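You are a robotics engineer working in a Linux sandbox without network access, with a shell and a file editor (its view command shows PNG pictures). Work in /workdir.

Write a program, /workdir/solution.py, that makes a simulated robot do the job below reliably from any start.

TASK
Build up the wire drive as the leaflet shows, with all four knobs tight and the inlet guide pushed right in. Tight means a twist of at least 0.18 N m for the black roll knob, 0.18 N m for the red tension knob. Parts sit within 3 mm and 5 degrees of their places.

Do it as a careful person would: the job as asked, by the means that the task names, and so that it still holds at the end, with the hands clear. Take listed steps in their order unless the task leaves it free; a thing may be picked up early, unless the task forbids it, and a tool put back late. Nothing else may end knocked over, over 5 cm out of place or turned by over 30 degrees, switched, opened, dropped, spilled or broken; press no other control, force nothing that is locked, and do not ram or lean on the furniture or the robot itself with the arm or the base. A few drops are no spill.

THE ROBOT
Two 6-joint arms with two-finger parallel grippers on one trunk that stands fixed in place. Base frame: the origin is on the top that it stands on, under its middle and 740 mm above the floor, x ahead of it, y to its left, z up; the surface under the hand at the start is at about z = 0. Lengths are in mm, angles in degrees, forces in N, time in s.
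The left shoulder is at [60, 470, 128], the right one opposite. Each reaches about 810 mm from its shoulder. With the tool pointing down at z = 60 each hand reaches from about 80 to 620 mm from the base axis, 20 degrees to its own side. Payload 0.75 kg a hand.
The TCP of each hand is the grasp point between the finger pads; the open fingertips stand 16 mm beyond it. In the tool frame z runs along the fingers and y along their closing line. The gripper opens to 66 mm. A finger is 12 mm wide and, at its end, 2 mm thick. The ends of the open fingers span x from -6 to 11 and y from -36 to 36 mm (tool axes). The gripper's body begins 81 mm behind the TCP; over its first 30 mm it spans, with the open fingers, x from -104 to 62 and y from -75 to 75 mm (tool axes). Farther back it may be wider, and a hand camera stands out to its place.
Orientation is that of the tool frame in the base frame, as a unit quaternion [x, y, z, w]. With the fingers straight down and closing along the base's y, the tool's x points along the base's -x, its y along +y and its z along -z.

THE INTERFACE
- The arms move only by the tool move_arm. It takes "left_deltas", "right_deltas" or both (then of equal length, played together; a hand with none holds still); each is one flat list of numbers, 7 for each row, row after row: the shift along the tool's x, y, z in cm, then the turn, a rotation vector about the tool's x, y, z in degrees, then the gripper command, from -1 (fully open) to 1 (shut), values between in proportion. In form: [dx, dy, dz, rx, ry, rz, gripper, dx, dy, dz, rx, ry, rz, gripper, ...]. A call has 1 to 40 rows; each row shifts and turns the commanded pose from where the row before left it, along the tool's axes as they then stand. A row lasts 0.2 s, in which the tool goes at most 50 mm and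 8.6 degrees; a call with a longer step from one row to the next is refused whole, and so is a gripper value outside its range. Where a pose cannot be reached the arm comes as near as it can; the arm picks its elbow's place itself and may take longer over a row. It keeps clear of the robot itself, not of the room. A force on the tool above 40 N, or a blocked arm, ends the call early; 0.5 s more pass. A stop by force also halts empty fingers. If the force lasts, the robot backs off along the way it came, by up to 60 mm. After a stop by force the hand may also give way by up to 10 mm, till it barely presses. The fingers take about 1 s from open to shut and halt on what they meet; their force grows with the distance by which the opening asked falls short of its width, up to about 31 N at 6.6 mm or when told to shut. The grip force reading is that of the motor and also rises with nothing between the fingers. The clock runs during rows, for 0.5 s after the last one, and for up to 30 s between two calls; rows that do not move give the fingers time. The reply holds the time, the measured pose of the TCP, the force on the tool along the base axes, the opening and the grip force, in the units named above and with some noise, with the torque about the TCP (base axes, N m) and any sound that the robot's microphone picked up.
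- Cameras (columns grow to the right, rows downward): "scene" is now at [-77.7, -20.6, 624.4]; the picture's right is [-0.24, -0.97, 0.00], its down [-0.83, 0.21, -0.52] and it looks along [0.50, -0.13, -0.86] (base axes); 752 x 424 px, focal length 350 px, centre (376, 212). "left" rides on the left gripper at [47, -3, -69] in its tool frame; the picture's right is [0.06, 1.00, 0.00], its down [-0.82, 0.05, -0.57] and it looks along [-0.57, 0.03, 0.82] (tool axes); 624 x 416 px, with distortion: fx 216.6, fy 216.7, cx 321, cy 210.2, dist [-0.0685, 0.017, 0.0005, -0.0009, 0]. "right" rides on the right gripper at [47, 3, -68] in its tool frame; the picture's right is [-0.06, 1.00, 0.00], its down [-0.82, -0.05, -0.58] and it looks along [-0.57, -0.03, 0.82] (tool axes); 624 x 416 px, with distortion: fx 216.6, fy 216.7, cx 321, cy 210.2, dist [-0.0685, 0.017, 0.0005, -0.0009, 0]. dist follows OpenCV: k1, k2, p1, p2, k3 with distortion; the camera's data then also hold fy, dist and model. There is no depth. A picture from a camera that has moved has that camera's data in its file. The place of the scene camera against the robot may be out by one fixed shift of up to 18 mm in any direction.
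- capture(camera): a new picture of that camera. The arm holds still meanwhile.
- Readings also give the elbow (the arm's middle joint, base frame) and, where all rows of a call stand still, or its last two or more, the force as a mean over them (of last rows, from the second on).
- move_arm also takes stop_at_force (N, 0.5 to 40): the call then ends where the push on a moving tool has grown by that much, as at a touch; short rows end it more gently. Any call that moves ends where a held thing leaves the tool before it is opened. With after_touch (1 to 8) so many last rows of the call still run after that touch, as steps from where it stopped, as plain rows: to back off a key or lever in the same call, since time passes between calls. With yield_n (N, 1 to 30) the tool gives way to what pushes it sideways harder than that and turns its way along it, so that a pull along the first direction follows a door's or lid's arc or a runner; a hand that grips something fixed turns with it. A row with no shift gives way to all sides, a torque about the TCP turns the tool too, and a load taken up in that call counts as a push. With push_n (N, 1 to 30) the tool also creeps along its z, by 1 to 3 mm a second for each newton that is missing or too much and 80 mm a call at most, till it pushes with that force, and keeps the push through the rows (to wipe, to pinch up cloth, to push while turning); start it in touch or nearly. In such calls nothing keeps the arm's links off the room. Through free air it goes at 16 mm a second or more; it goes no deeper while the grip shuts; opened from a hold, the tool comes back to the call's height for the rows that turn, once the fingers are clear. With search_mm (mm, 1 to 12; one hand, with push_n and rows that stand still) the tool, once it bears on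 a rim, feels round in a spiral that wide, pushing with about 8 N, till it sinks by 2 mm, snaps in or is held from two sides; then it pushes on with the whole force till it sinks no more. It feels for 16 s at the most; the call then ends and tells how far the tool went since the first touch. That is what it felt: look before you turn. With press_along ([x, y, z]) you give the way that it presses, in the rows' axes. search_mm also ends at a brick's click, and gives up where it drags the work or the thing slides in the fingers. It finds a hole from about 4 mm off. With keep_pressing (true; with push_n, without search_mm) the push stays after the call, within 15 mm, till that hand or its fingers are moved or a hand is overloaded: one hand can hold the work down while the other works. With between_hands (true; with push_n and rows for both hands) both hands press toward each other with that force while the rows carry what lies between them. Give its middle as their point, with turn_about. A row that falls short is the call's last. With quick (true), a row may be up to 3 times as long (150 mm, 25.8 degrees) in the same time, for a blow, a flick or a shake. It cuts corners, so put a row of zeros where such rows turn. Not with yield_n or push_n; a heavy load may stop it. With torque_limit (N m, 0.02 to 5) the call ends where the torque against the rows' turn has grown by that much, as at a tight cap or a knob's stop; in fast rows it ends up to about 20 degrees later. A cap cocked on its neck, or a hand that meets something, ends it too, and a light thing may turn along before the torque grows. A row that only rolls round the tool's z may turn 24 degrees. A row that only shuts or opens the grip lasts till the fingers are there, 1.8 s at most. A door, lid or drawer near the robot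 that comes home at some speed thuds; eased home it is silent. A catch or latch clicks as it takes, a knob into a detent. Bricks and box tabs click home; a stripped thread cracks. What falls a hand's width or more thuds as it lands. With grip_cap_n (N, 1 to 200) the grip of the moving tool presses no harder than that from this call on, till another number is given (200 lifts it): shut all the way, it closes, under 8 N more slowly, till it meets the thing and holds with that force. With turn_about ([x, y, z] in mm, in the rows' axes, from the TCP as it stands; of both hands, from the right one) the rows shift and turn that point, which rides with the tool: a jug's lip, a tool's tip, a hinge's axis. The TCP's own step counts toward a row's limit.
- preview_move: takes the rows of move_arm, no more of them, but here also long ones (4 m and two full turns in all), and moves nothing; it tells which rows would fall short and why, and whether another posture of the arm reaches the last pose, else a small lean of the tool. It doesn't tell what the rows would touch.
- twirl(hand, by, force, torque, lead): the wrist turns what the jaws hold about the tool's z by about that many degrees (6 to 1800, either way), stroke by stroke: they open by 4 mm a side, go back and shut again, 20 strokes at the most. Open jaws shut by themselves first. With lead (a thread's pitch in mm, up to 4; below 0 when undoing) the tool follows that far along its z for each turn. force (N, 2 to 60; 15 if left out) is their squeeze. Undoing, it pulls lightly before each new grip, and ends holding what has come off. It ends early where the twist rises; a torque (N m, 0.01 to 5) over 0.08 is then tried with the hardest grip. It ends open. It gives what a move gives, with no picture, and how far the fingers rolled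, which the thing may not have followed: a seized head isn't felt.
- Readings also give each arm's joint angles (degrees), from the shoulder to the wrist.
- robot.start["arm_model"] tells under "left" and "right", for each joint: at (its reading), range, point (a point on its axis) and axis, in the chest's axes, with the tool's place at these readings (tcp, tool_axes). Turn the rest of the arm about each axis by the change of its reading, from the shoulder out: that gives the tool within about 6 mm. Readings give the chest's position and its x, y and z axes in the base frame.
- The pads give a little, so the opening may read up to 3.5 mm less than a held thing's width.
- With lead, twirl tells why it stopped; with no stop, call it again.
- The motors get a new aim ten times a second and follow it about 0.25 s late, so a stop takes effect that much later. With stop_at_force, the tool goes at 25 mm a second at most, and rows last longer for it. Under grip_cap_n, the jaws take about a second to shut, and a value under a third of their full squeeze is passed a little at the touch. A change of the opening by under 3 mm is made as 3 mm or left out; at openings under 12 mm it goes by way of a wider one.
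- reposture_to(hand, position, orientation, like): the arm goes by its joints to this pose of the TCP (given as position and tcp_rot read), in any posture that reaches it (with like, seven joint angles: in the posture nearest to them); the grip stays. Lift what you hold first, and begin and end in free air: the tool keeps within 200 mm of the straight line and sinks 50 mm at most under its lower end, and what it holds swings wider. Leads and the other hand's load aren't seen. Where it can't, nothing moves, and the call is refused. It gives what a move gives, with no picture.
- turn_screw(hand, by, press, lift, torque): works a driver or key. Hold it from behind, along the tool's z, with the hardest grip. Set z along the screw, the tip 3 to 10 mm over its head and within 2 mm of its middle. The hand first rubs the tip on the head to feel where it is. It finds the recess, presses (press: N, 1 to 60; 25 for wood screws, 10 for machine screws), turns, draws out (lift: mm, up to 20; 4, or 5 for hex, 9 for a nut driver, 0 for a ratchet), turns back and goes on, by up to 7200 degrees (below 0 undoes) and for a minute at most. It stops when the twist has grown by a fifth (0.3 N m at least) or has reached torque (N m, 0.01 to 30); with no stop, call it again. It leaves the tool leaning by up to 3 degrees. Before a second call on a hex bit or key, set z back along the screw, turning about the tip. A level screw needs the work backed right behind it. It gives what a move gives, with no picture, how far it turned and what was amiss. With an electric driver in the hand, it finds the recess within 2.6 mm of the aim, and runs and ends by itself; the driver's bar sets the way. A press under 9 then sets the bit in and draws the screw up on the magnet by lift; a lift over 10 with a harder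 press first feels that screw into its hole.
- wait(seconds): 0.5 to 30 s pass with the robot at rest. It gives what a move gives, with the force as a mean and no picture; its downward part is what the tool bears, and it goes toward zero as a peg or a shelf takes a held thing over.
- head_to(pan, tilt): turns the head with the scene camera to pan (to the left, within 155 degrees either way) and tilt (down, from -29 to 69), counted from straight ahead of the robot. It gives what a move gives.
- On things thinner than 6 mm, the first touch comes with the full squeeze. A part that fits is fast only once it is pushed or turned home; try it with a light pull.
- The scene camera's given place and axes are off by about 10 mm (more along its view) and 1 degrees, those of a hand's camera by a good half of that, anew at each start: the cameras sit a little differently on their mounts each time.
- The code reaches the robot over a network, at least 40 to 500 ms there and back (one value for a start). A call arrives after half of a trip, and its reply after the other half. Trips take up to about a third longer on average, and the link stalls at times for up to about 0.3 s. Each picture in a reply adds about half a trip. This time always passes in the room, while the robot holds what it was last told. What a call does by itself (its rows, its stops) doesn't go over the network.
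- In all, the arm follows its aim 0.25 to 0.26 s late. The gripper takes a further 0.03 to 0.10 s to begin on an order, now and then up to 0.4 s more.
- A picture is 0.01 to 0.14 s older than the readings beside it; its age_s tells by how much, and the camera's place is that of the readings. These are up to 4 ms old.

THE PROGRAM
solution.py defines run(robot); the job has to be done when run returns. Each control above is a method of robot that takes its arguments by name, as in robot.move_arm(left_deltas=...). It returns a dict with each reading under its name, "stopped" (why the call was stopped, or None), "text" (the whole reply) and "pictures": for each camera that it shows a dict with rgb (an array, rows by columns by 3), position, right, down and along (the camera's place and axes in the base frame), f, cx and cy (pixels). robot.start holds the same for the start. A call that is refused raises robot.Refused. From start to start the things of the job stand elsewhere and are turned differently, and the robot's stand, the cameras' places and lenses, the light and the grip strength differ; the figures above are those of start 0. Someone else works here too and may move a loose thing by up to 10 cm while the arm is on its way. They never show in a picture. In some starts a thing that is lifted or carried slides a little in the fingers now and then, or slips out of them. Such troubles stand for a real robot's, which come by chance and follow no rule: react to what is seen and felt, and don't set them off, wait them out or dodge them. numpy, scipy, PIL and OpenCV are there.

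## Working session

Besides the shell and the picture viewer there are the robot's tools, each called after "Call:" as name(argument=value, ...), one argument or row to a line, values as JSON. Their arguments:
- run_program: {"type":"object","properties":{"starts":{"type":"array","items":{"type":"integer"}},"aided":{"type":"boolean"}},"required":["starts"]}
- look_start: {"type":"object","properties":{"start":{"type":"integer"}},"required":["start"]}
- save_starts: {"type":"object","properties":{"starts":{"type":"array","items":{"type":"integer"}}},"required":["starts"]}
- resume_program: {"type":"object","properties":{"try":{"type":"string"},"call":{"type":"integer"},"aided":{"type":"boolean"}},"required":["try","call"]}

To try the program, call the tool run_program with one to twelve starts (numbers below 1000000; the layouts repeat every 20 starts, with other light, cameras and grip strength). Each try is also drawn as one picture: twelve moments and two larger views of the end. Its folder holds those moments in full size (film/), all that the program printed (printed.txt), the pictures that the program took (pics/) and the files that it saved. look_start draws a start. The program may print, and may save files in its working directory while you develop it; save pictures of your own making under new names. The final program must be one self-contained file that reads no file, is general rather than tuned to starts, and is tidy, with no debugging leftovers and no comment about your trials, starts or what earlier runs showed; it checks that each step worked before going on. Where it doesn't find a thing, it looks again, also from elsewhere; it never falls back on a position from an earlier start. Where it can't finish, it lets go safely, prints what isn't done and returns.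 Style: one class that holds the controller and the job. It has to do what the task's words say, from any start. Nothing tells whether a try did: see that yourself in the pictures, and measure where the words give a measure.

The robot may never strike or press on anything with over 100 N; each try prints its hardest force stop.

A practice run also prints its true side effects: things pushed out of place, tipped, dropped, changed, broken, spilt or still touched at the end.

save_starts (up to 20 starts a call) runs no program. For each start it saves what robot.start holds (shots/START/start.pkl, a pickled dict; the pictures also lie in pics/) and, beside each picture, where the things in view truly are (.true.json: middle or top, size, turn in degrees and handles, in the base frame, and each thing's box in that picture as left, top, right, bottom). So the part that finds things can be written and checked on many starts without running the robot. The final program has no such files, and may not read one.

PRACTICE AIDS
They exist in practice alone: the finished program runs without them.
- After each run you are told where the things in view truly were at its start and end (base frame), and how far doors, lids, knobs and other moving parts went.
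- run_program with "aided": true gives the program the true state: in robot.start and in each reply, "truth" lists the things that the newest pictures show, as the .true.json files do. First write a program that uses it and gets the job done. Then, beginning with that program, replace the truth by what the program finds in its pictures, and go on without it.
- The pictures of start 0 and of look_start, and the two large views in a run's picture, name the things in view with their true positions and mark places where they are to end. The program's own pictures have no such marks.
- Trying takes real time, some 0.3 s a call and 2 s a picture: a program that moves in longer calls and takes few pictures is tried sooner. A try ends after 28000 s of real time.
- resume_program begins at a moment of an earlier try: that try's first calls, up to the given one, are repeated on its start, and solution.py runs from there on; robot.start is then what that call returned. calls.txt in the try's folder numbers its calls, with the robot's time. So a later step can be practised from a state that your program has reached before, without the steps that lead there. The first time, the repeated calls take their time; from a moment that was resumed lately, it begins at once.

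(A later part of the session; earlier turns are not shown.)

```bash
cd /workdir/src; cat c_vision.py
```

```text
# ---------------------------------------------------------------- pictures


def project(view, points):
    """Pixels of points given in the camera's frame."""
    depth = np.maximum(points[..., 2], 1)
    x, y = np.clip(points[..., 0] / depth, -2.2, 2.2), np.clip(points[..., 1] / depth, -2.2, 2.2)
    k1, k2, p1, p2, _ = view.get('dist', np.zeros(5))
    r = x * x + y * y
    bulge = 1 + k1 * r + k2 * r * r
    u = x * bulge + 2 * p1 * x * y + p2 * (r + 2 * x * x)
    v = y * bulge + p1 * (r + 2 * y * y) + 2 * p2 * x * y
    return np.stack([view['f'] * u + view['cx'], view.get('fy', view['f']) * v + view['cy']], -1)


def lookup(image, pixels, outside=0):
    """The image's values at the nearest pixels."""
    u, v = np.round(pixels[..., 0]).astype(int), np.round(pixels[..., 1]).astype(int)
    inside = (u >= 3) & (u < image.shape[1] - 3) & (v >= 3) & (v < image.shape[0] - 3)
    values = image[v * inside, u * inside]
    values[~inside] = outside
    return values


def finger_mask(view, mount, width):
    """True where the fingers may fill the picture of their hand's camera."""
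    mask = np.zeros(view['rgb'].shape[:2], np.uint8)
    corners = np.array(FINGER_OUTLINE) + [0, width / 2, 0]
    outline = np.linspace(corners, np.roll(corners, -1, 0), 6, axis=1).reshape(-1, 3)
    for sign in (1, -1):
        pixels = project(view, apply(inv(mount), outline * [1, sign, 1]))
        cv2.fillPoly(mask, [np.round(pixels).astype(np.int32)], 1)
    return cv2.dilate(mask, cv2.getStructuringElement(cv2.MORPH_ELLIPSE, (7, 7))) > 0


def finger_edges(width):
    rows = [marks_along(a, b, out, out, step=1.5, trim=0) for a, b, out in FINGER_EDGES]
    rows = np.vstack(rows)[:, :10]
    rows[:, 1] += width / 2
    rows[:, 9] = 1
    return np.vstack([rows, rows * [1, -1, 1, 1, -1, 1, 1, -1, 1, 1]])


def edge_channels(rgb):
    image = cv2.GaussianBlur(rgb.astype(np.float32), (0, 0), 0.6)
    r, g, b = image.transpose(2, 0, 1)
    return np.dstack([image.mean(2), 1.5 * (r - b), 1.5 * (g - (r + b) / 2)])


def visible_edges(view, shape, pose, screens=()):
    """The shape's edges that the view can show; pose takes the shape to the camera's frame."""
    eye = inv(pose)[:3, 3]
    rows = np.vstack([solid_edges(solid, eye) for solid in shape])
    points = apply(pose, rows[:, :3])
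    rows = rows[(points[:, 2] > 20) & lookup(view['free'], project(view, points))]
    for solid in shape:
        rows = rows[ray_entry(solid, eye, rows[:, :3], -solid['slack']) >= 1]
    for solid in screens:
        rows = rows[ray_entry(solid, eye, rows[:, :3], 1.5) >= 1]
    return rows


def find_edges(image, pixels, normals, reach, falling):
    """Offsets along the normals to the best edge within reach, and its strength (0 for none)."""
    steps = np.arange(-reach - 1.5, reach + 1.6, 0.5)
    profile = 0
    for aside in (-1, 0, 1):
        start = pixels + aside * normals[:, ::-1] * [-1, 1]
        grid = (start[:, None] + normals[:, None] * steps[:, None]).astype(np.float32)
        samples = cv2.remap(image, grid, None, cv2.INTER_CUBIC, borderMode=cv2.BORDER_REPLICATE)
        profile = profile + samples.reshape(len(pixels), len(steps), -1) / 3
    slope = (profile[:, :-3] - profile[:, 3:]) / 1.5
    slope = np.maximum(slope[..., 0], 0) if falling else np.linalg.norm(slope, axis=2)
    places = steps[2:-3] + 0.25
    left, middle, right = slope[:, :-2], slope[:, 1:-1], slope[:, 2:]
    peak = (middle > left) & (middle >= right) & (middle > 4)
    score = peak * middle ** 0.7 * np.exp(-0.5 * (places / (0.6 * reach)) ** 2)
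    best = np.arange(len(pixels)), score.argmax(1)
    fine = 0.25 * (left - right)[best] / np.minimum((left - 2 * middle + right)[best], -1e-6)
    return (places[best[1]] + fine) * peak[best], middle[best] * peak[best]


def fit_edges(view, edges_at, prior, covariance, coarse=(), fine=(4, 2.5, 2, 2), likeness=None, start=None):
    """Moves a shape from its prior pose (camera frame) till its edges lie on those of the picture.

    The coarse passes look for the outline only, where the likeness image falls. Returns the pose, its
    covariance and the share of the edges that the picture bears out.
    """
    pose = prior if start is None else start
    stiffness = np.linalg.inv(covariance)
    information, share = stiffness, 0.0
    for number, reach in enumerate((*coarse, *fine)):
        rough = number < len(coarse)
        rows = edges_at(pose)
        if rough:
            rows = rows[rows[:, 6:9].any(1)]
        if len(rows) < 8:
            return prior, covariance, 0.0
        points = rows[:, :3]
        pixels = project(view, apply(pose, points))
        along = unit(project(view, apply(pose, points + 0.1 * rows[:, 3:6])) - pixels)
        normals = along[:, ::-1] * [-1, 1]
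        outward = project(view, apply(pose, points + 0.1 * rows[:, 6:9])) - pixels
        normals[(normals * outward).sum(1) < 0] *= -1
        offsets, strength = find_edges(likeness if rough else view['edges'], pixels, normals, reach, rough)
        found = pixels + normals * offsets[:, None]
        for step in range(5):
            errors = [((project(view, apply(pose @ twist(d), points)) - found) * normals).sum(1)
                      for d in np.eye(7, 6, -1) * 0.01]
            error, slopes = errors[0], (np.array(errors[1:]) - errors[0]).T / 0.01
            scale = max(0.6, 0.5 * reach / (step + 1))
            weights = rows[:, 9] * np.minimum(strength / 12, 1) / (1.5 * scale * (1 + (error / scale) ** 2)) ** 2
            information = slopes.T @ (slopes * weights[:, None]) + stiffness
            pull = slopes.T @ (weights * error) + stiffness @ untwist(inv(prior) @ pose)
            pose = pose @ twist(-np.linalg.solve(information, pull))
        share = np.average((strength > 0) & (abs(error) < 0.8), weights=rows[:, 9])
    return pose, np.linalg.inv(information), share


# Warmth, greenness and lightness of each material against the table's wood: the means, then the spreads.
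# Walls look warmer and darker than tops, because the table lights them.
MATERIALS = {'wood': (0, 0, -0.1, 0.1, 0.035, 0.5), 'white': (-0.47, -0.04, 0.52, 0.14, 0.06, 0.2),
             'light': (-0.5, -0.03, 0.12, 0.14, 0.06, 0.3), 'steel': (-0.48, -0.04, -0.12, 0.15, 0.06, 0.42),
             'black': (-0.42, -0.04, -1.05, 0.17, 0.06, 0.28), 'blue': (-1.4, -0.1, -0.45, 0.29, 0.08, 0.45),
             'red': (0.78, -0.55, -0.5, 0.3, 0.13, 0.4), 'brass': (0.2, 0.14, -0.3, 0.17, 0.055, 0.45)}
MATERIALS.update({name + ' wall': np.add(values, (0.16, 0.02, -0.3, 0.02, 0, 0.04))
                  for name, values in MATERIALS.items() if name != 'wood'})


def tones(rgb):
    r, g, b = np.log(cv2.GaussianBlur(rgb.astype(np.float32), (0, 0), 0.7) + 6).transpose(2, 0, 1)
    return np.dstack([r - b, g - (r + b) / 2, (r + g + b) / 3])


def level_grid(step, height=0):
    """Points of a level plane over the table, in rows along y."""
    return np.mgrid[-60:760:step, -570:570:step, height:height + 1].transpose(1, 2, 3, 0)[:, :, 0]


def seen_at(view, image, points):
    return lookup(image, project(view, apply(inv(view['pose']), points)))


def wood_tone(view):
    """The colour of the table in this picture."""
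    points = level_grid(6)[25:90, 40:-40]
    seen = seen_at(view, tones(view['rgb']), points)[seen_at(view, view['free'], points)]
    return np.median(seen[abs(seen[:, 0] - np.percentile(seen[:, 0], 75)) < 0.15], axis=0)


def likenesses(rgb, wood):
    """For each material, an image (0 to 1) of how much more each pixel is like it than like the wood."""
    tone = (tones(rgb) - wood).astype(np.float32)
    odds = {name: np.exp(-0.5 * np.square((tone - np.float32(m[:3])) / np.float32(m[3:])).sum(2))
            for name, m in MATERIALS.items()}
    return {name: odd / (odd + (name != 'wood') * odds['wood'] + 0.05) for name, odd in odds.items()}


def find_patch(view, material, height, inner, outer):
    """The pose of a level rectangle of that material with wood round it, and how well it matches."""
    grid = level_grid(2, height)
    votes = seen_at(view, (view['like'][material] - view['like']['wood']) * view['free'], grid)
    votes = cv2.copyMakeBorder(votes, *[120] * 4, cv2.BORDER_CONSTANT)
    best = np.eye(4), 0.0
    for yaw in range(-30, 31, 2):
        pattern = np.zeros((241, 241), np.float32)
        for (x0, x1, y), value in ((outer, -1), (inner, 1)):
            corners = apply(turn('z', yaw), [(x0, -y, 0), (x1, -y, 0), (x1, y, 0), (x0, y, 0)])
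            cv2.fillPoly(pattern, [np.round(120 + corners[:, 1::-1] / 2).astype(np.int32)], value)
        _, score, _, (j, i) = cv2.minMaxLoc(cv2.matchTemplate(votes, pattern, cv2.TM_CCORR) / abs(pattern).sum())
        if score > best[1]:
            best = shift(*grid[i, j, :2]) @ turn('z', yaw), score
    return best


def find_drive(view):
    return find_patch(view, 'steel', 50, (-65, 70, 100), (-85, 90, 120))


def find_leaflet(view):
    return find_patch(view, 'white wall', 0, (0, 30, 215), (-25, 20, 235))


def covered(view, shape):
    """True where the shape lies in the picture, with a little to spare."""
    rows, columns = view['free'].shape
    pixels = np.mgrid[1.5:columns:4, 1.5:rows:4].T
    matrix = np.array([[view['f'], 0, view['cx']], [0, view.get('fy', view['f']), view['cy']], [0, 0, 1]])
    rays = cv2.undistortPoints(pixels.reshape(-1, 1, 2), matrix, np.array(view.get('dist', np.zeros(5)), float))
    points = apply(view['pose'], np.c_[rays[:, 0], np.ones(len(rays))] * 1000)
    hit = np.any([ray_entry(solid, view['pose'][:3, 3], points, 3) < 1 for solid in shape], axis=0)
    return cv2.resize(np.float32(hit).reshape(pixels.shape[:2]), (columns, rows)) > 0.3


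def template(shape, eye):
    """Points on the shape as the eye sees it, by material; those listed as wood lie just round it."""
    corners = hull(shape)
    centre = (corners.min(0) + corners.max(0)) / 2
    size = np.linalg.norm(corners - centre, axis=1).max() + 8
    aims = centre + np.mgrid[-1:1:30j, -1:1:30j].reshape(2, -1).T @ np.linalg.svd([centre - eye])[2][1:] * size
    depths = np.array([[ray_entry(solid, eye, aims, grow) for solid in shape] for grow in (0, 1.5, 6)])
    inner, near, outer = depths.min(1)
    points = eye + (aims - eye) * np.minimum(np.where(np.isinf(inner), outer, inner), 9)[:, None]
    groups = [('wood', np.isfinite(outer) & np.isinf(near))]
    for solid, depth in zip(shape, depths[0]):
        hit = np.isfinite(depth) & (depth == inner)
        for x, y, radius in solid['holes']:
            hit &= np.hypot(*(apply(inv(solid['at']), points)[:, :2] - (x, y)).T) > radius + 1
        top = points[:, 2] > hull([solid])[:, 2].max() - 1.5
        groups += [(solid['colour'], hit & top), (solid['colour'] + ' wall', hit & ~top)]
    return [(material, points[chosen]) for material, chosen in groups if chosen.any()]


def match(view, shape, moves):
    """How well (0 to 1) the colours bear out the shape after each of those shifts."""
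    back = inv(view['pose'])
    found, seen, counts = np.zeros((3, 2, len(moves)))
    for material, points in template(shape, view['pose'][:3, 3]):
        pixels = project(view, apply(back, points + moves[:, None]))
        clear, ring = lookup(view['clear'], pixels), int(material == 'wood')
        found[ring] += (lookup(view['like'][material], pixels) * clear).sum(1)
        seen[ring] += clear.sum(1)
        counts[ring] += len(points)
    return np.prod((found + 0.6 * (counts - seen)) / np.maximum(counts, 1), axis=0) * (seen[0] > 0.45 * counts[0])


def best_match(view, kind, pose, reach, turns):
    """The pose near the given one, shifted along the table and turned, that best matches the colours."""
    score = 0.0
    for size, angles in ((reach, turns), (4.5, (0, -10, 10)), (1.5, (0, -4, 4))):
        moves = np.mgrid[-1:1:7j, -1:1:7j, 0:1].reshape(3, -1).T * size
        centre = shift(*hull(placed(SHAPES[kind], pose)).mean(0))
        poses = [centre @ turn('z', angle) @ inv(centre) @ pose for angle in angles[:len(turns)]]
        scores = np.array([match(view, placed(SHAPES[kind], p), moves) for p in poses])
        i, j = np.unravel_index(scores.argmax(), scores.shape)
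        pose, score = shift(*moves[j]) @ poses[i], scores[i, j]
        if score < 0.25:
            break
    return pose, score


def find_parts(view, kinds):
    """The kind, pose and score of each part of those kinds that stands on the table in this picture."""
    found, eye = [], view['pose'][:3, 3]
    for kind in kinds:
        corners = hull(SHAPES[kind])
        centre = corners.mean(0)
        grid = level_grid(3, centre[2])
        like = sum(view['like'][colour] for colour in {solid['colour'] for solid in SHAPES[kind]})
        like = seen_at(view, np.minimum(like, 1) * view['clear'], grid)
        size = np.sqrt(np.prod(np.ptp(corners, axis=0)[:2])) / 3
        blobs = cv2.GaussianBlur(like, (0, 0), 0.3 * size) - cv2.GaussianBlur(like, (0, 0), 0.9 * size)
        peaks = (blobs == cv2.dilate(blobs, np.ones((9, 9)))) & (blobs > 0.18)
        for x, y, _ in grid[peaks & (np.linalg.norm(grid - eye, axis=2) < 2.5 * eye[2])]:
            for first in range(0, PERIOD[kind] or 1, 180):
                turns = range(first, min(first + 180, PERIOD[kind]), 20) or [0]
                found.append((kind, *best_match(view, kind, shift(x - centre[0], y - centre[1]), 12, turns)))
    return [part for part in found if part[2] > 0.4]
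```

```bash
cd /workdir/src; cat d_ctrl.py
```

```text
# ---------------------------------------------------------------- the controller and the job

CALIBRATION_VIEWS = [(0, 75, 260), (45, 60, 220), (90, 45, 220), (90, 70, 190), (135, 60, 200),
                     (180, 75, 200), (0, 50, 200), (-45, 70, 200), (60, 30, 230),
                     (30, 40, 220), (100, 30, 200), (65, 50, 190), (15, 30, 230), (70, 20, 280)]
SURVEY_VIEWS = [(400, 330, 0), (430, 120, 40), (430, 0, 110), (220, 60, 70), (130, 200, 130)]
HEAD_POSES = [(0, 60), (20, 55), (-20, 55), (0, 69)]
STROKE = (-160, 165)  # The wrist's angles at the two ends of a turn of a knob.
THREAD_PITCH = 1.25
TIGHT, WRIST_FRICTION = 0.18, 0.12  # N m


class WireDriveBuilder:
    def __init__(self, robot):
        self.robot = robot
        self.now = robot.start
        self.opening = {hand: 66.0 for hand in SIDE}
        self.lag = {hand: np.zeros(6) for hand in SIDE}
        # The drive's x, y, z and yaw; then for each arm six joint offsets and its camera's mounting error.
        self.state = np.zeros(28)
        self.doubt = spread(30, 30, 1, 4, *[1.5, 1.5, 1.5, 3, 3, 3, 8, 8, 8, 0.7, 0.7, 0.7] * 2)
        self.wood, self.scene_error = {}, np.eye(4)
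        self.steps, self.leaflet, self.fitted, self.loose = list(STEPS), [], [], []
        self.held = dict.fromkeys(SIDE)

    # ------------------------------------------------------------ what the robot knows of itself

    def arm_errors(self, hand, state=None):
        state = self.state if state is None else state
        return state[4:16] if hand == 'left' else state[16:]

    def drive(self, state=None):
        state = self.state if state is None else state
        return shift(*state[:3]) @ turn('z', state[3])

    def mount(self, hand, state=None):
        return CAMERA_MOUNT[hand] @ twist(self.arm_errors(hand, state)[6:])

    def angles(self, hand):
        """The joint angles as read; the tool's pose gives them more finely than the list of joints."""
        pose = shift(*self.now[hand + '_position'])
        pose[:3, :3] = Rotation.from_quat(self.now[hand + '_tcp_rot']).as_matrix()
        q = joints(hand, pose)
        return np.delete(self.now[hand + '_joint angles'], 2) if q is None else q

    def pose_at(self, hand, q, state=None):
        return forward(hand, q + self.arm_errors(hand, state)[:6])

    def tool(self, hand, state=None):
        return self.pose_at(hand, self.angles(hand), state)

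    def camera(self, hand, state=None):
        return self.tool(hand, state) @ self.mount(hand, state)

    def width(self, hand):
        return self.now[hand + '_width']

    def solve(self, hand, pose, margin=2):
        """The joint readings at which the tool truly has that pose; None if it is out of reach."""
        q = joints(hand, pose)
        if q is None:
            return None
        q = q - self.arm_errors(hand)[:6]
        inside = (q > JOINT_LOW + margin).all() and (q < JOINT_HIGH - margin).all()
        return q if inside and q[2] > ELBOW_BEND + 4 * margin else None

    # ------------------------------------------------------------ moving

    def rows(self, hand, path, hold=0):
        """The rows that take the joints along the path, each joint led by as much as its friction."""
        q, lag = self.angles(hand), self.lag[hand]
        moving = np.ptp([q, *path], axis=0) > 0.03
        grip = float(1 - self.opening[hand] / 33)
        aim, rows = motor_aim(hand, q, lag), []
        for following in path:
            lag = np.where(moving, -np.sign(following - q), lag)
            q, before, aim = following, aim, motor_aim(hand, following, lag)
            rows.append([*map(float, np.round(untwist(inv(before) @ aim), 4) / [10, 10, 10, 1, 1, 1]), grip])
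        return rows + [[0.0] * 6 + [grip]] * hold, lag

    def follow(self, hand, path, hold=1, **options):
        """Runs the path; returns whether it ran to its end."""
        rows, self.lag[hand] = self.rows(hand, path, hold)
        for first in range(0, len(rows), 40):
            self.now = self.robot.move_arm(**{hand + '_deltas': sum(rows[first:first + 40], [])}, **options)
            if self.now['stopped']:
                return False
        return True

    def path(self, hand, goal, step, start=None):
        """Joint readings on a straight way to the goal, easing in and out, with at most step mm a row."""
        q0, q1 = self.angles(hand) if start is None else start, self.solve(hand, goal, 0.5)
        if q1 is None:
            raise RuntimeError('a pose is out of reach of the %s arm' % hand)
        origin = self.pose_at(hand, q0)
        count = int(1.3 * max(apart(origin, goal), 6 * abs(q1 - q0).max(),
                              5 * np.linalg.norm(untwist(inv(origin) @ goal)[3:])) / step) + 1
        pace = np.minimum(np.minimum(np.arange(count) + 1, np.arange(count, 0, -1)), 3)
        path = []
        for share in np.cumsum(pace) / pace.sum():
            blend = q0 + (q1 - q0) * share
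            pose = self.pose_at(hand, blend)
            pose[:3, 3] = origin[:3, 3] + (goal - origin)[:3, 3] * share
            if apart(origin, goal) < 130:
                pose[:3, :3] = self.lean_between(origin, goal, pose, share)
            q = self.solve(hand, pose, 0.5)
            path.append(blend if q is None or abs(q - blend).max() > 40 else q)
        return path

    @staticmethod
    def lean_between(origin, goal, pose, share):
        """The pose's axes, leant so that its z lies that share of the way between the origin's and the goal's."""
        wanted = unit(origin[:3, 2] + (goal - origin)[:3, 2] * share)
        return cv2.Rodrigues(np.cross(pose[:3, 2], wanted))[0] @ pose[:3, :3]

    def move(self, hand, goal, step=25, **options):
        return self.follow(hand, self.path(hand, goal, step), **options)

    def settle(self, hand, goal, within=0.4, tries=5):
        """Corrects the tool's place till it is that near the goal sideways."""
        for _ in range(tries):
            miss = self.tool(hand)[:3, 3] - goal[:3, 3]
            if np.hypot(*miss[:2]) < within and abs(miss[2]) < 3 * within or not self.move(hand, goal, 10):
                break

    def relax(self, hand):
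        """Takes the push off the tool, by making the place where it stands its command."""
        self.lag[hand] = np.zeros(6)
        aim = motor_aim(hand, self.angles(hand), self.lag[hand])
        try:
            self.now = self.robot.reposture_to(hand=hand, position=aim[:3, 3].tolist(),
                                               orientation=Rotation.from_matrix(aim[:3, :3]).as_quat().tolist(),
                                               like=list(self.now[hand + '_joint angles']))
        except self.robot.Refused:
            self.note('RELAX REFUSED')
            self.follow(hand, [], hold=5, yield_n=1)

    def set_jaws(self, hand, opening, hold=0, **options):
        self.opening[hand] = float(np.clip(opening, 0, 66))
        self.follow(hand, [], hold=1 + hold, **options)

    def roll(self, hand):
        return SIDE[hand] * self.angles(hand)[5]

    def rolling(self, hand, angles):
        """The path on which the wrist alone turns to those angles, clockwise as the tool looks."""
        return [np.r_[self.angles(hand)[:5], SIDE[hand] * angle] for angle in angles]

    def roll_to(self, hand, angle, step=23, **options):
        count = int(abs(angle - self.roll(hand)) / step) + 1
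        return self.follow(hand, self.rolling(hand, np.linspace(self.roll(hand), angle, count + 1)[1:]), **options)

    def press(self, hand, direction, force, path=(), hold=2, **options):
        """Pushes in that direction (base axes) with that force, while following the path."""
        ahead = self.solve(hand, shift(*3 * direction) @ self.tool(hand), -5)
        along = unit((inv(forward(hand, self.angles(hand))) @ forward(hand, ahead))[:3, 3])
        self.lag[hand] = np.where(abs(ahead - self.angles(hand)) > 0.05, np.sign(self.angles(hand) - ahead),
                                  self.lag[hand])
        return self.follow(hand, list(path), hold, push_n=force, press_along=along.tolist(), **options)

    def robot_allows(self, hand, path):
        """Whether the arm can go that way without meeting the robot itself."""
        rows, _ = self.rows(hand, path[::-1][::len(path) // 24 + 1][::-1])
        return 'every row is in reach' in self.robot.preview_move(**{hand + '_deltas': sum(rows, [])})

    def obstacles(self, *without):
        shapes = [shape_of(part) for part in self.loose if not any(part is other for other in without)]
        return sum(shapes, placed(DRIVE + self.fitted, self.drive()) + self.leaflet)

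    def room(self, tools, opening, obstacles, load=None):
        """For each pose of the tool, the least distance of the hand and its load from the obstacles."""
        points, margins = hand_points(opening)
        if load is not None:
            corners = hull(placed(SHAPES[load['kind']], load['grip']))
            points, margins = np.vstack([points, corners]), np.r_[margins, np.zeros(len(corners))]
        points = np.array([apply(tool, points) for tool in tools])
        low, high = points.min((0, 1)) - 30, points.max((0, 1)) + 30
        near = [solid for solid in obstacles
                if np.linalg.norm(np.clip(solid['at'][:3, 3], low, high) - solid['at'][:3, 3]) < solid['size']]
        gaps = gap_to(near, points.reshape(-1, 3)).reshape(len(tools), -1)
        return (np.minimum(gaps, points[..., 2] + 30 * (margins < 5)) - margins).min(1)

    def raised(self, hand, pose, height):
        """The pose lifted to that height, and drawn toward the shoulder as far as the arm's reach needs."""
        back = unit((shoulder(hand) - pose[:3, 3]) * [1, 1, 0])
        for pull in range(0, 200, 4):
            lifted = shift(*back[:2] * pull, max(0, height - pose[2, 3])) @ pose
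            if self.solve(hand, lifted, 3) is not None:
                return lifted
        return pose

    def above(self, hand, pose, rise):
        """The pose lifted straight up by that much, or as far as the arm reaches."""
        lifted = (shift(z=height) @ pose for height in np.arange(rise, 0, -3))
        return next((tool for tool in lifted if self.solve(hand, tool, 1) is not None), pose)

    def way_out(self, hand, pose, obstacles):
        """The pose, shifted aside if something hangs over it, from which the tool can rise straight up."""
        for aside in [0 * UP] + [turn('z', angle)[:3, 0] * far for far in (20, 40) for angle in range(0, 360, 45)]:
            stops = np.array([0 * UP, aside / 2] + [aside + height * UP for height in range(0, 72, 6)])
            room = self.room([shift(*stop) @ pose for stop in stops], self.width(hand), obstacles, self.held[hand])
            needed = np.minimum(10, room[0] + 0.2 * np.linalg.norm(stops, axis=1))
            if min(room - needed) > -2 and self.solve(hand, shift(*aside) @ pose) is not None:
                return shift(*aside) @ pose
        return pose

    def route(self, hand, goal):
        """The lowest way to the goal that keeps clear of the things and of the robot; None if there is none."""
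        start, obstacles, routes = self.tool(hand), self.obstacles(), []
        first, last = self.way_out(hand, start, obstacles), self.way_out(hand, goal, obstacles)
        ways = [[]] * int(apart(start, goal) < 90)
        for places in ([], [(300, 230)], [(330, 100)], [(330, 380)]):
            stops = [first, *[self.facing(hand, [x, -y * SIDE[hand], 0]) for x, y in places], last]
            ways += [[first, *[self.raised(hand, stop, height) for stop in stops], last]
                     for height in (95, 135, 175, 215)]
        for stops in ways:
            path = [self.angles(hand)]
            for stop in [*stops, goal]:
                if stop is goal or abs(untwist(inv(self.pose_at(hand, path[-1])) @ stop)).max() > 3:
                    path += self.path(hand, stop, 28, path[-1])
            tools = [self.pose_at(hand, q) for q in path]
            room = self.room(tools, self.width(hand), obstacles, self.held[hand])
            lack = max(min(14, room[0] + 0.2 * apart(tool, start), room[-1] + 0.2 * apart(tool, goal)) - gap
                       for tool, gap in zip(tools, room))
            if lack < 2 and self.robot_allows(hand, path[1:]):
                return path[1:]
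            if lack >= 2 and room.min() > min(5, room[0], room[-1]) - 1.5:
                routes.append((lack, path[1:]))
        return next((path for _, path in sorted(routes, key=lambda route: route[0])
                     if self.robot_allows(hand, path)), None)

    @staticmethod
    def facing(hand, place):
        """A tool that points down at that place with its wrist at rest."""
        return shift(*place) @ turn('z', np.degrees(np.arctan2(*(place - shoulder(hand))[1::-1]))) @ DOWN

    def travel(self, hand, goal):
        path = self.route(hand, goal)
        if path is None:
            raise RuntimeError('the %s hand has no clear way' % hand)
        if not self.follow(hand, path, hold=2):
            raise RuntimeError(self.now['stopped'])

    def rest_pose(self, hand):
        return shift(250, -370 * SIDE[hand], 240) @ DOWN

    def park(self, hand):
        if apart(self.tool(hand), self.rest_pose(hand)) > 30:
            path = self.route(hand, self.rest_pose(hand))
            if path is None or not self.follow(hand, path):
                self.move(hand, self.raised(hand, self.tool(hand), 240))
                self.move(hand, self.rest_pose(hand))

    # ------------------------------------------------------------ looking

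    def look(self, camera):
        view = dict(self.robot.capture(camera=camera)['pictures'][camera])
        view['edges'] = edge_channels(view['rgb'])
        if camera in SIDE:
            view['pose'] = self.camera(camera)
            view['free'] = ~finger_mask(view, self.mount(camera), self.width(camera))
        else:
            view['pose'] = shift(*view['position'])
            axes = np.transpose([view['right'], view['down'], view['along']])
            view['pose'][:3, :3] = Rotation.from_matrix(axes).as_matrix()
            view['pose'] = self.scene_error @ view['pose']
            view['free'] = np.ones(view['rgb'].shape[:2], bool)
        if camera not in self.wood:
            self.wood[camera] = wood_tone(view)
        view['like'] = likenesses(view['rgb'], self.wood[camera])
        return view

    def linearise(self, predict, state):
        pose = predict(state)
        slopes = [untwist(inv(pose) @ predict(state + d)) / 0.01 for d in np.eye(len(state)) * 0.01]
        return pose, np.transpose(slopes)

    def learn(self, predict, noise, fit):
        """Fits a pose that the state predicts, and corrects the state by it (a Kalman step)."""
        prior, slopes = self.linearise(predict, self.state)
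        expected = slopes @ self.doubt @ slopes.T + noise
        pose, covariance, share = fit(prior, expected)
        if share < 0.6:
            return prior, share
        measured = np.linalg.inv(np.linalg.inv(covariance) - 0.999999 * np.linalg.inv(expected))
        seen = pose @ twist(measured @ np.linalg.solve(expected, untwist(inv(prior) @ pose)))
        state = self.state
        for _ in range(3):
            prior, slopes = self.linearise(predict, state)
            gain = self.doubt @ slopes.T @ np.linalg.inv(slopes @ self.doubt @ slopes.T + noise + measured)
            state = self.state + gain @ (untwist(inv(prior) @ seen) + slopes @ (state - self.state))
        doubt = self.doubt - gain @ slopes @ self.doubt
        self.state, self.doubt = state, (doubt + doubt.T) / 2
        return pose, share

    def see_fingers(self, hand):
        """Finds how the hand's camera sits, from its own fingers in the picture."""
        view = self.look(hand)
        dark = -np.clip(view['edges'][..., 0], 0, 90)
        edges = finger_edges(self.width(hand))

        def fit(prior, expected):
            def edges_at(pose):
                return edges[lookup(np.ones(dark.shape, bool), project(view, apply(pose, edges[:, :3])))]
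            return fit_edges(view, edges_at, prior, expected, (24, 16, 8, 4), (2.5, 2), dark)
        return self.learn(lambda state: inv(self.mount(hand, state)), spread(*[0.15] * 3, *[0.05] * 3), fit)[1]

    def learn_from_drive(self, hand, view, hidden=()):
        """Corrects the state by the drive's edges; returns its pose in the camera's frame, and how well they fit."""
        def fit(prior, expected):
            unsure, start, coarse = np.sqrt(expected.diagonal()[:3].max()), None, ()
            if unsure > 4:
                start, coarse = inv(view['pose']) @ find_drive(view)[0], (25, 15, 8)
            elif unsure > 1:
                coarse = (12, 6)
            first, cool = prior if start is None else start, -view['edges'][..., 1].copy()
            if coarse:
                first = fit_edges(view, lambda pose: visible_edges(view, [PLATE], pose, [*BLOCKS, *hidden]),
                                  prior, expected, coarse, (), cool, first)[0]
            return fit_edges(view, lambda pose: visible_edges(view, DRIVE, pose, hidden),
                             prior, expected, (), (6, 3, 2, 2) if coarse else (4, 2.5, 2), start=first)
        return self.learn(lambda state: inv(self.camera(hand, state)) @ self.drive(state),
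                          spread(0.3, 0.3, 0.4, 0.1, 0.1, 0.1), fit)

    def see_drive(self, hand, view, screens):
        """The drive's pose as this hand sees it from where it stands."""
        hidden = placed(screens, inv(self.drive())) + self.fitted
        pose, share = self.learn_from_drive(hand, view, hidden)
        if share < 0.8:  # An arm's errors change with its posture, so the drive may lie some mm aside.
            fits = [fit_edges(view, lambda at: visible_edges(view, DRIVE, at, hidden), pose,
                              spread(2, 2, 2, 0.3, 0.3, 0.3), start=pose @ shift(*aside))
                    for aside in 3.5 * np.r_[np.eye(3), -np.eye(3)]]
            better, _, more = max(fits, key=lambda fit: fit[2])
            self.note('drive', hand, 'share %.2f wide %.2f' % (share, more), untwist(inv(pose) @ better))
            pose = better if more > max(0.6, share + 0.1) else pose
        view['pose'] = self.camera(hand)
        return view['pose'] @ pose

    def visit(self, hand, target, heading, dip, distance):
        """Brings the hand's camera to see the target from that way and distance; returns whether it could."""
        eye = shift(*target) @ turn('z', heading * SIDE[hand]) @ turn('y', dip) @ shift(-distance)
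        goal = eye @ turn('y', -69) @ DOWN @ shift(-47, 0, 69)
        if goal[2, 3] < 125 or self.solve(hand, goal, 4) is None or self.room([goal], 66, self.obstacles())[0] < 20:
            return False
        path = self.route(hand, goal)
        return path is not None and self.follow(hand, path, hold=2)

    def calibrate(self, hand):
        """Learns the errors of an arm and its camera by looking at the drive from many sides."""
        known = self.state, self.doubt
        for first in (0, 3, 6):
            self.state, self.doubt = known
            for opening in (30, 66):
                self.set_jaws(hand, opening, hold=2)
                self.see_fingers(hand)
            shares = []
            for heading, dip, distance in np.roll(CALIBRATION_VIEWS, -first, 0):
                if len(shares) < 9 and any(self.visit(hand, apply(self.drive(), [0, -0.7 * nearer * SIDE[hand], 55]),
                                                      heading, dip, distance + 0.4 * nearer)
                                           for nearer in (0, 30, 60, 100, 140)):
                    shares.append(self.learn_from_drive(hand, self.look(hand))[1])
            self.note('calibrated', hand, np.array(shares))
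            if np.sum(np.array(shares) > 0.6) >= max(3, 0.6 * len(shares)):
                return
        raise RuntimeError('the %s hand does not get a clear sight of the drive' % hand)
```

```bash
cd /workdir/src; sed -n 1,310p e_job.py
```

```text
    def begin(self):
        """Finds the drive, the leaflet and the parts, and learns how the arms truly stand."""
        for hand in SIDE:
            self.move(hand, self.rest_pose(hand))
        for pan, tilt in HEAD_POSES:
            self.now = self.robot.head_to(pan=pan, tilt=tilt)
            view = self.look('scene')
            drive, score = find_drive(view)
            self.note('drive %.2f' % score, 'leaflet %.2f' % find_leaflet(view)[1])
            if score > 0.25:
                break
        else:
            raise RuntimeError('the drive is not in sight')
        self.state[:4] = *drive[:3, 3], yaw_of(drive)
        self.leaflet = placed(LEAFLET, find_leaflet(view)[0])
        for hand in SIDE:
            self.calibrate(hand)
            self.park(hand)
        self.scene_error = shift(*(self.drive()[:2, 3] - drive[:2, 3] - [3, 0]))
        self.leaflet = placed(self.leaflet, self.scene_error)
        self.survey()

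    # ------------------------------------------------------------ the loose parts

    def see_standing(self, view, kind, pose, colour, screens):
        """A part on the table as its edges show it near that pose, scored by its colours and edges."""
        doubt, best = spread(2, 2, 0.7, 0.3, 0.3, 6 if PERIOD[kind] else 0.01), (pose, 0.0)
        for x, y in ((0, 0), (2, 0), (-2, 0), (0, 2), (0, -2)):
            best = max(best, self.see_shape(view, kind, shift(x, y) @ pose, doubt, screens), key=lambda fit: fit[1])
            if best[1] > 0.9 * CLEARNESS[kind] or colour < 0.5:
                break
        clearness = min(1.1, best[1] / CLEARNESS[kind])
        return dict(kind=kind, pose=levelled(best[0]), clearness=clearness, score=colour * clearness)

    def notice(self, view, wanted=None):
        """Brings the list of loose parts up to date with this picture; the wanted one stays only if it is seen."""
        def credible(part):
            expected = wanted is not None and part['kind'] == wanted['kind'] and overlap(part, wanted)
            plain = part['clearness'] > 0.55 if expected else part['clearness'] > 0.7 and part['score'] > 0.42
            return plain and in_workspace(part) and gap_to(built, middle_of(part))[0] > 5
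        built, eye = placed(DRIVE + self.fitted, self.drive()), view['pose'][:3, 3]
        view['clear'] = view['free'] & ~covered(view, built + self.leaflet)
        found, kept = find_parts(view, {step['kind'] for step in self.steps}), []
        for part in self.loose:
            kind, shown = part['kind'], seen_at(view, view['clear'], hull(shape_of(part))).mean()
            if part is wanted or shown > 0.9 and np.linalg.norm(middle_of(part) - eye) < 1.8 * eye[2]:
                turns = (0, -10, 10) if PERIOD[kind] else (0,)
                matches = [best_match(view, kind, part['pose'] @ turn('z', angle), 9, turns)
                           for angle in ((0, 180) if kind == 'pressure arm' else (0,))]
                found += [(kind, pose, max(colour, 0.5 + colour / 10)) for pose, colour in matches if colour > 0.15]
                if part is wanted or max(colour for _, colour in matches) < 0.25:
                    continue
            kept.append(part)
        seen = list(filter(credible, (self.see_standing(view, *sighting, built) for sighting in found)))
        if wanted: self.note('loose', [(p['kind'], p['pose'][:3, 3], round(yaw_of(p['pose'])), round(p['score'], 2)) for p in sorted(seen, key=lambda p: -p['score']) if overlap(p, wanted)][:1])
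        kept = [part for part in kept if not any(new['kind'] == part['kind'] and overlap(new, part) for new in seen)]
        self.loose = []
        for part in sorted(kept + seen, key=lambda p: -p['score'] - 0.3 * (p['kind'] == 'pressure arm')):
            if not any(overlap(part, other) for other in self.loose):
                self.loose.append(part)

    def forget(self, part):
        self.loose = [other for other in self.loose if not overlap(part, other)]

    def missing(self):
        """The kinds of which fewer parts are known than are still needed."""
        needed, known = [step['kind'] for step in self.steps], [part['kind'] for part in self.loose]
        return {kind for kind in needed if known.count(kind) < needed.count(kind)}

    def survey(self, thorough=False):
        """Looks the table over with the head, and then with the hands for as long as parts are missing."""
        for hand in SIDE:
            self.park(hand)
        self.notice(self.look('scene'))
        self.note('survey', self.missing(), [(p['kind'][:7], *p['pose'][:2, 3].round(), round(p['score'], 2)) for p in self.loose])
        for hand in SIDE:
            for x, y, heading in SURVEY_VIEWS:
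                if (thorough or self.missing()) and self.visit(hand, [x, -y * SIDE[hand], 0], heading, 60, 300):
                    self.notice(self.look(hand))
                    self.note('survey', hand, x, y, self.missing(), len(self.loose))
            self.park(hand)

    def see_shape(self, view, kind, pose, doubt, screens=(), reach=5):
        """Fits a part's edges in the picture; returns its pose and the share of them that was found."""
        def fit(shape):
            return fit_edges(view, lambda at: visible_edges(view, shape, at, hidden),
                             inv(view['pose']) @ pose, doubt, (), (reach, 3, 2, 2))
        hidden = placed(screens, inv(pose))
        shapes = [SHAPES[kind]] + [ROLLED_INLET] * (kind == 'inlet guide')
        found, _, share = max(map(fit, shapes), key=lambda result: result[2])
        return view['pose'] @ found, share

    def see_loose(self, hand, part):
        """Looks at a part from nearby; returns it as now seen, or None if it is not there."""
        self.notice(self.look(hand), part)
        return next((other for other in self.loose if other['kind'] == part['kind']
                     and np.linalg.norm(middle_of(other) - middle_of(part)) < 25), None)

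    def holds(self, hand):
        return self.held[hand] is not None and -5 < self.width(hand) - self.held[hand]['width'] < 3

    def see_held(self, hand, view):
        """Finds how the held part sits in the fingers; returns whether the picture shows it."""
        if not self.holds(hand):
            raise RuntimeError('the part is not in the fingers')
        part, tool = self.held[hand], view['pose'] @ inv(self.mount(hand))
        kind = part['kind']
        doubt = spread_at(spread(2, 0.5, 1.5, 1, 0.7 if 'knob' in kind else 3, 1.5), part['grip'])
        pose, share = self.see_shape(view, kind, tool @ part['grip'], doubt)
        if share < 0.8 * CLEARNESS[kind]:
            fits = [self.see_shape(view, kind, tool @ slide @ part['grip'], doubt) for slide in SLIDES]
            pose, share = max([(pose, share)] + [fit for fit in fits if fit[1] > share + 0.12], key=lambda fit: fit[1])
        self.note('held', kind, 'share %.2f' % share, untwist(inv(tool) @ pose @ inv(part['grip'])), 'w', self.width(hand))
        if share < 0.6 * CLEARNESS[kind]:
            return False
        part['grip'] = inv(tool) @ pose
        return True

    def outward(self, step):
        """The way out of the step's seat, in the base's axes."""
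        return self.drive()[:3, :3] @ step['out']

    def see_seated(self, plan, step):
        """Whether the step's part is seen on its seat; if so, the plan gets the seat and the part's gap from it."""
        kind, out, view = step['kind'], self.outward(step), self.look(plan['hand'])
        drive = self.see_drive(plan['hand'], view, placed(SHAPES[kind], self.drive() @ step['seat']))
        seat, fits = drive @ step['seat'], []
        for gap in np.arange(0, step['depth'], 3.5):
            play = 0.3 + gap / 10
            doubt = spread(0.3, 0.3, 2.3, play, play, 12 if kind == 'inlet guide' else play)
            fits.append(self.see_shape(view, kind, shift(*out * gap) @ seat,
                                       spread_at(doubt, inv(LYING)) if kind == 'inlet guide' else doubt,
                                       placed(self.fitted + BLOCKS, drive), 4))
        pose, share = max(fits, key=lambda fit: fit[1])
        middle = hull(SHAPES[kind]).mean(0)
        miss = apply(pose, middle) - apply(seat, middle)
        self.note('seated %.1f share %.2f' % (miss @ out, share))
        if share < 0.66 * CLEARNESS[kind]:
            return False
        plan['seat'], plan['gap'] = shift(*miss - (miss @ out) * out) @ seat, miss @ out
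        return True

    # ------------------------------------------------------------ choosing how to hold a part

    def strain(self, hand, tool):
        """A cost for a pose of the tool that grows near the ends of the arm's range."""
        q = self.solve(hand, tool, 3)
        if q is None:
            return np.inf
        return (max(0, 55 - q[2]) / 15 + max(0, 42 - q[2]) / 4 + max(0, abs(q[5]) - 120) / 30
                + max(0, q[2] - 140) / 4 + max(0, q[0] - 73) / 2)

    def stances(self, hand, kind, grip, pose, way, obstacles, taking=False):
        """The tool's poses with their costs, cheapest first, in which it can hold a part there and leave that way."""
        found = []
        for angle in range(0, 360, PERIOD[kind] or 15):
            square = pose @ turn('z', angle) @ inv(grip['pose'])
            pivot = shift(*(square @ FINGERTIPS)[:3, 3])
            for skew in grip['skews'] if taking else (0,):
                tool = pivot @ turn('z', skew) @ inv(pivot) @ square
                cost = (self.strain(hand, tool) + self.strain(hand, shift(*way) @ tool)) / 2 + abs(skew) / 3
                found += [(cost, tool)] * int(cost < np.inf)
        if not found:
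            return []
        room = np.minimum(*[self.room([shift(*way * share) @ tool for _, tool in found], grip['width'] + 9, obstacles)
                            for share in (0, 0.5)])
        return sorted([(cost + max(0, 6 - gap) / 2, tool) for (cost, tool), gap in zip(found, room) if gap > -0.5],
                      key=lambda stance: stance[0])

    def options(self, kind, pose, way, obstacles, among=None):
        """The stances of each hand and grip (by its number) that can hold a part there; all of them to take it."""
        keys = [(hand, n) for hand in SIDE for n in range(len(GRIPS[kind]))] if among is None else among
        found = {(hand, n): self.stances(hand, kind, GRIPS[kind][n], pose, way, obstacles, among is None)
                 for hand, n in keys}
        return {key: stances for key, stances in found.items() if stances}

    def seat_options(self, step):
        among = [(hand, n) for hand in SIDE for n, grip in enumerate(GRIPS[step['kind']]) if grip['fits']]
        return self.options(step['kind'], self.drive() @ step['seat'], self.outward(step) * (step['depth'] + 8),
                            self.obstacles(), among)

    def take_options(self, part):
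        return self.options(part['kind'], part['pose'], LIFT, self.obstacles(part))

    @staticmethod
    def pairings(part, takes, puts, cost=0.0):
        """A plan for each hand and grip that can both take the part and put it."""
        ways, cost = GRIPS[part['kind']], cost + 10 * max(0, 0.6 - part['score'])
        return [dict(part=part, hand=hand, grip=ways[n], takes=takes[hand, n], puts=puts[hand, n],
                     cost=cost + ways[n]['cost'] + takes[hand, n][0][0] + puts[hand, n][0][0])
                for hand, n in takes if (hand, n) in puts]

    @staticmethod
    def free_spots(kind, obstacles, near):
        """Poses on the table, the nearest first, at which a part would stand well clear of other things."""
        corners = hull(SHAPES[kind])
        places = np.mgrid[140:480:20, -340:341:20, 10:11].reshape(3, -1).T
        places = places[gap_to(obstacles, places) > np.linalg.norm(np.ptp(corners, axis=0)[:2]) / 2 + 30]
        spots = []
        for place in places[np.argsort(np.linalg.norm(places - near, axis=1))]:
            if all(np.linalg.norm(place - other) > 40 for other in spots):
                spots.append(place)
        return [shift(x, y) @ turn('z', angle) @ shift(*-corners.mean(0)[:2])
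                for x, y, _ in spots for angle in range(0, PERIOD[kind] or 1, 45)]

    def detours(self, part, seats, avoid=()):
        """Plans that set the part down at a free place from which it can be brought to its seat."""
        takes, obstacles, plans = self.take_options(part), self.obstacles(part), []
        for spot in self.free_spots(part['kind'], [*obstacles, *avoid], [220, 0, 0]) if takes else ():
            onward = self.pairings(part, self.options(part['kind'], spot, LIFT, obstacles, seats), seats)
            if onward:
                puts = self.options(part['kind'], spot, LIFT, obstacles, takes)
                plans += self.pairings(part, takes, puts, 5 + min(plan['cost'] for plan in onward))
            if len(plans) > 60:
                break
        return [dict(plan, staging=True) for plan in plans]

    def clearings(self, part):
        """Plans that move a neighbour out of the way of a part."""
        plans, hemmed = [], len(self.take_options(part))
        for other in self.loose:
            steps = [step for step in self.steps if step['kind'] == other['kind']]
            if other is not part and steps and apart(other['pose'], part['pose']) < 150:
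                gain = len(self.options(part['kind'], part['pose'], LIFT, self.obstacles(part, other))) - hemmed
                cost = apart(other['pose'], part['pose']) / 20 + 10 * (gain == 0)
                detours = self.detours(other, self.seat_options(steps[0]), [rod(110, 0, 20, 'wood', part['pose'])])
                plans += [dict(plan, cost=plan['cost'] + cost) for plan in detours]
        return plans

    def allowed(self, hand, stances):
        """The first of the stances that the arm can take without meeting the robot itself."""
        self.park(OTHER[hand])
        for _, tool in stances[:6]:
            path = self.path(hand, self.raised(hand, tool, 150), 120)
            if self.robot_allows(hand, path + self.path(hand, tool, 60, path[-1])):
                return tool
        return None

    def first_allowed(self, plans):
        for plan in sorted(plans, key=lambda plan: plan['cost'])[:10]:
            plan['take'] = self.allowed(plan['hand'], plan['takes'])
            plan['put'] = None if plan['take'] is None else self.allowed(plan['hand'], plan['puts'])
            if plan['put'] is not None:
                return plan
        return None

    def choose(self, step):
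        """The best plan that brings a part to the step's seat, or helps toward that; None if there is none."""
        seats, parts = self.seat_options(step), [part for part in self.loose if part['kind'] == step['kind']][:3]
        direct = [plan for part in parts for plan in self.pairings(part, self.take_options(part), seats)]
        return (self.first_allowed([plan for plan in direct if plan['cost'] < 5])
                or self.first_allowed(direct + [plan for part in parts for plan in self.detours(part, seats)])
                or self.first_allowed([plan for part in parts for plan in self.clearings(part)]))

    # ------------------------------------------------------------ taking and setting down

    def grasp(self, hand, kind, grip, tool):
        """Lowers the open fingers round a part and shuts them on it."""
        free = True
        if self.tool(hand)[2, 3] > tool[2, 3] + 12:
            self.set_jaws(hand, grip['width'] + 13)
            self.settle(hand, self.above(hand, tool, 28), 1.5, 2)
            free = self.move(hand, self.above(hand, tool, 4), 8, stop_at_force=20)
        if free:
            self.settle(hand, tool, 0.9, 7)
        self.note('at grasp', untwist(inv(tool) @ self.tool(hand)))
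        if not free or apart(tool, self.tool(hand)) > 5.5:
            self.relax(hand)
            self.rise(hand)
            raise RuntimeError('the fingers met something on their way down')
        self.set_jaws(hand, 0, hold=2)
        seen = inv(self.tool(hand)) @ tool @ grip['pose']
        self.held[hand] = dict(kind=kind, width=grip['width'], meant=grip, on_seat=False,
                               grip=shift(y=(grip['pose'] - seen)[1, 3]) @ seen)
        if not self.holds(hand):
            raise RuntimeError('the fingers did not get hold of the part')

    def take(self, plan):
        """Picks the part up; returns False if it no longer lies as the plan has it."""
        hand, grip = plan['hand'], plan['grip']
        self.set_jaws(hand, grip['width'] + 26)
        self.travel(hand, shift(*LIFT) @ plan['take'])
        part = self.see_loose(hand, plan['part'])
        if part is None:
            if self.missing():
                self.survey()
            return False
        stances = self.stances(hand, part['kind'], grip, part['pose'], LIFT, self.obstacles(part), True)
        tools = [tool for _, tool in stances if apart(tool, plan['take']) < 20
                 and np.linalg.norm(untwist(inv(tool) @ plan['take'])[3:]) < (15 if PERIOD[part['kind']] else 8)]
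        if not tools:
            return False
        self.grasp(hand, part['kind'], grip, tools[0])
        self.forget(part)
        self.move(hand, shift(z=20) @ tools[0], 6, hold=2)
        self.check_grip(hand, self.look(hand))
        return True

    def check_grip(self, hand, view):
        """Makes sure that the held part is seen, and has not slid too far in the fingers to be fitted."""
        if not self.see_held(hand, view):
            raise RuntimeError('it does not show how the part sits in the fingers')
        part = self.held[hand]
        slid = inv(part['meant']['pose']) @ part['grip']
        aside, askew = (3, 5) if 'knob' in part['kind'] else (12, 16)
        if np.hypot(*slid[:2, 3]) > aside or tilt_of(slid) > askew:
            raise RuntimeError('the part sits badly in the fingers')

    def rise(self, hand):
        self.move(hand, self.raised(hand, self.tool(hand), self.tool(hand)[2, 3] + LIFT[2]), 8, hold=2)
```

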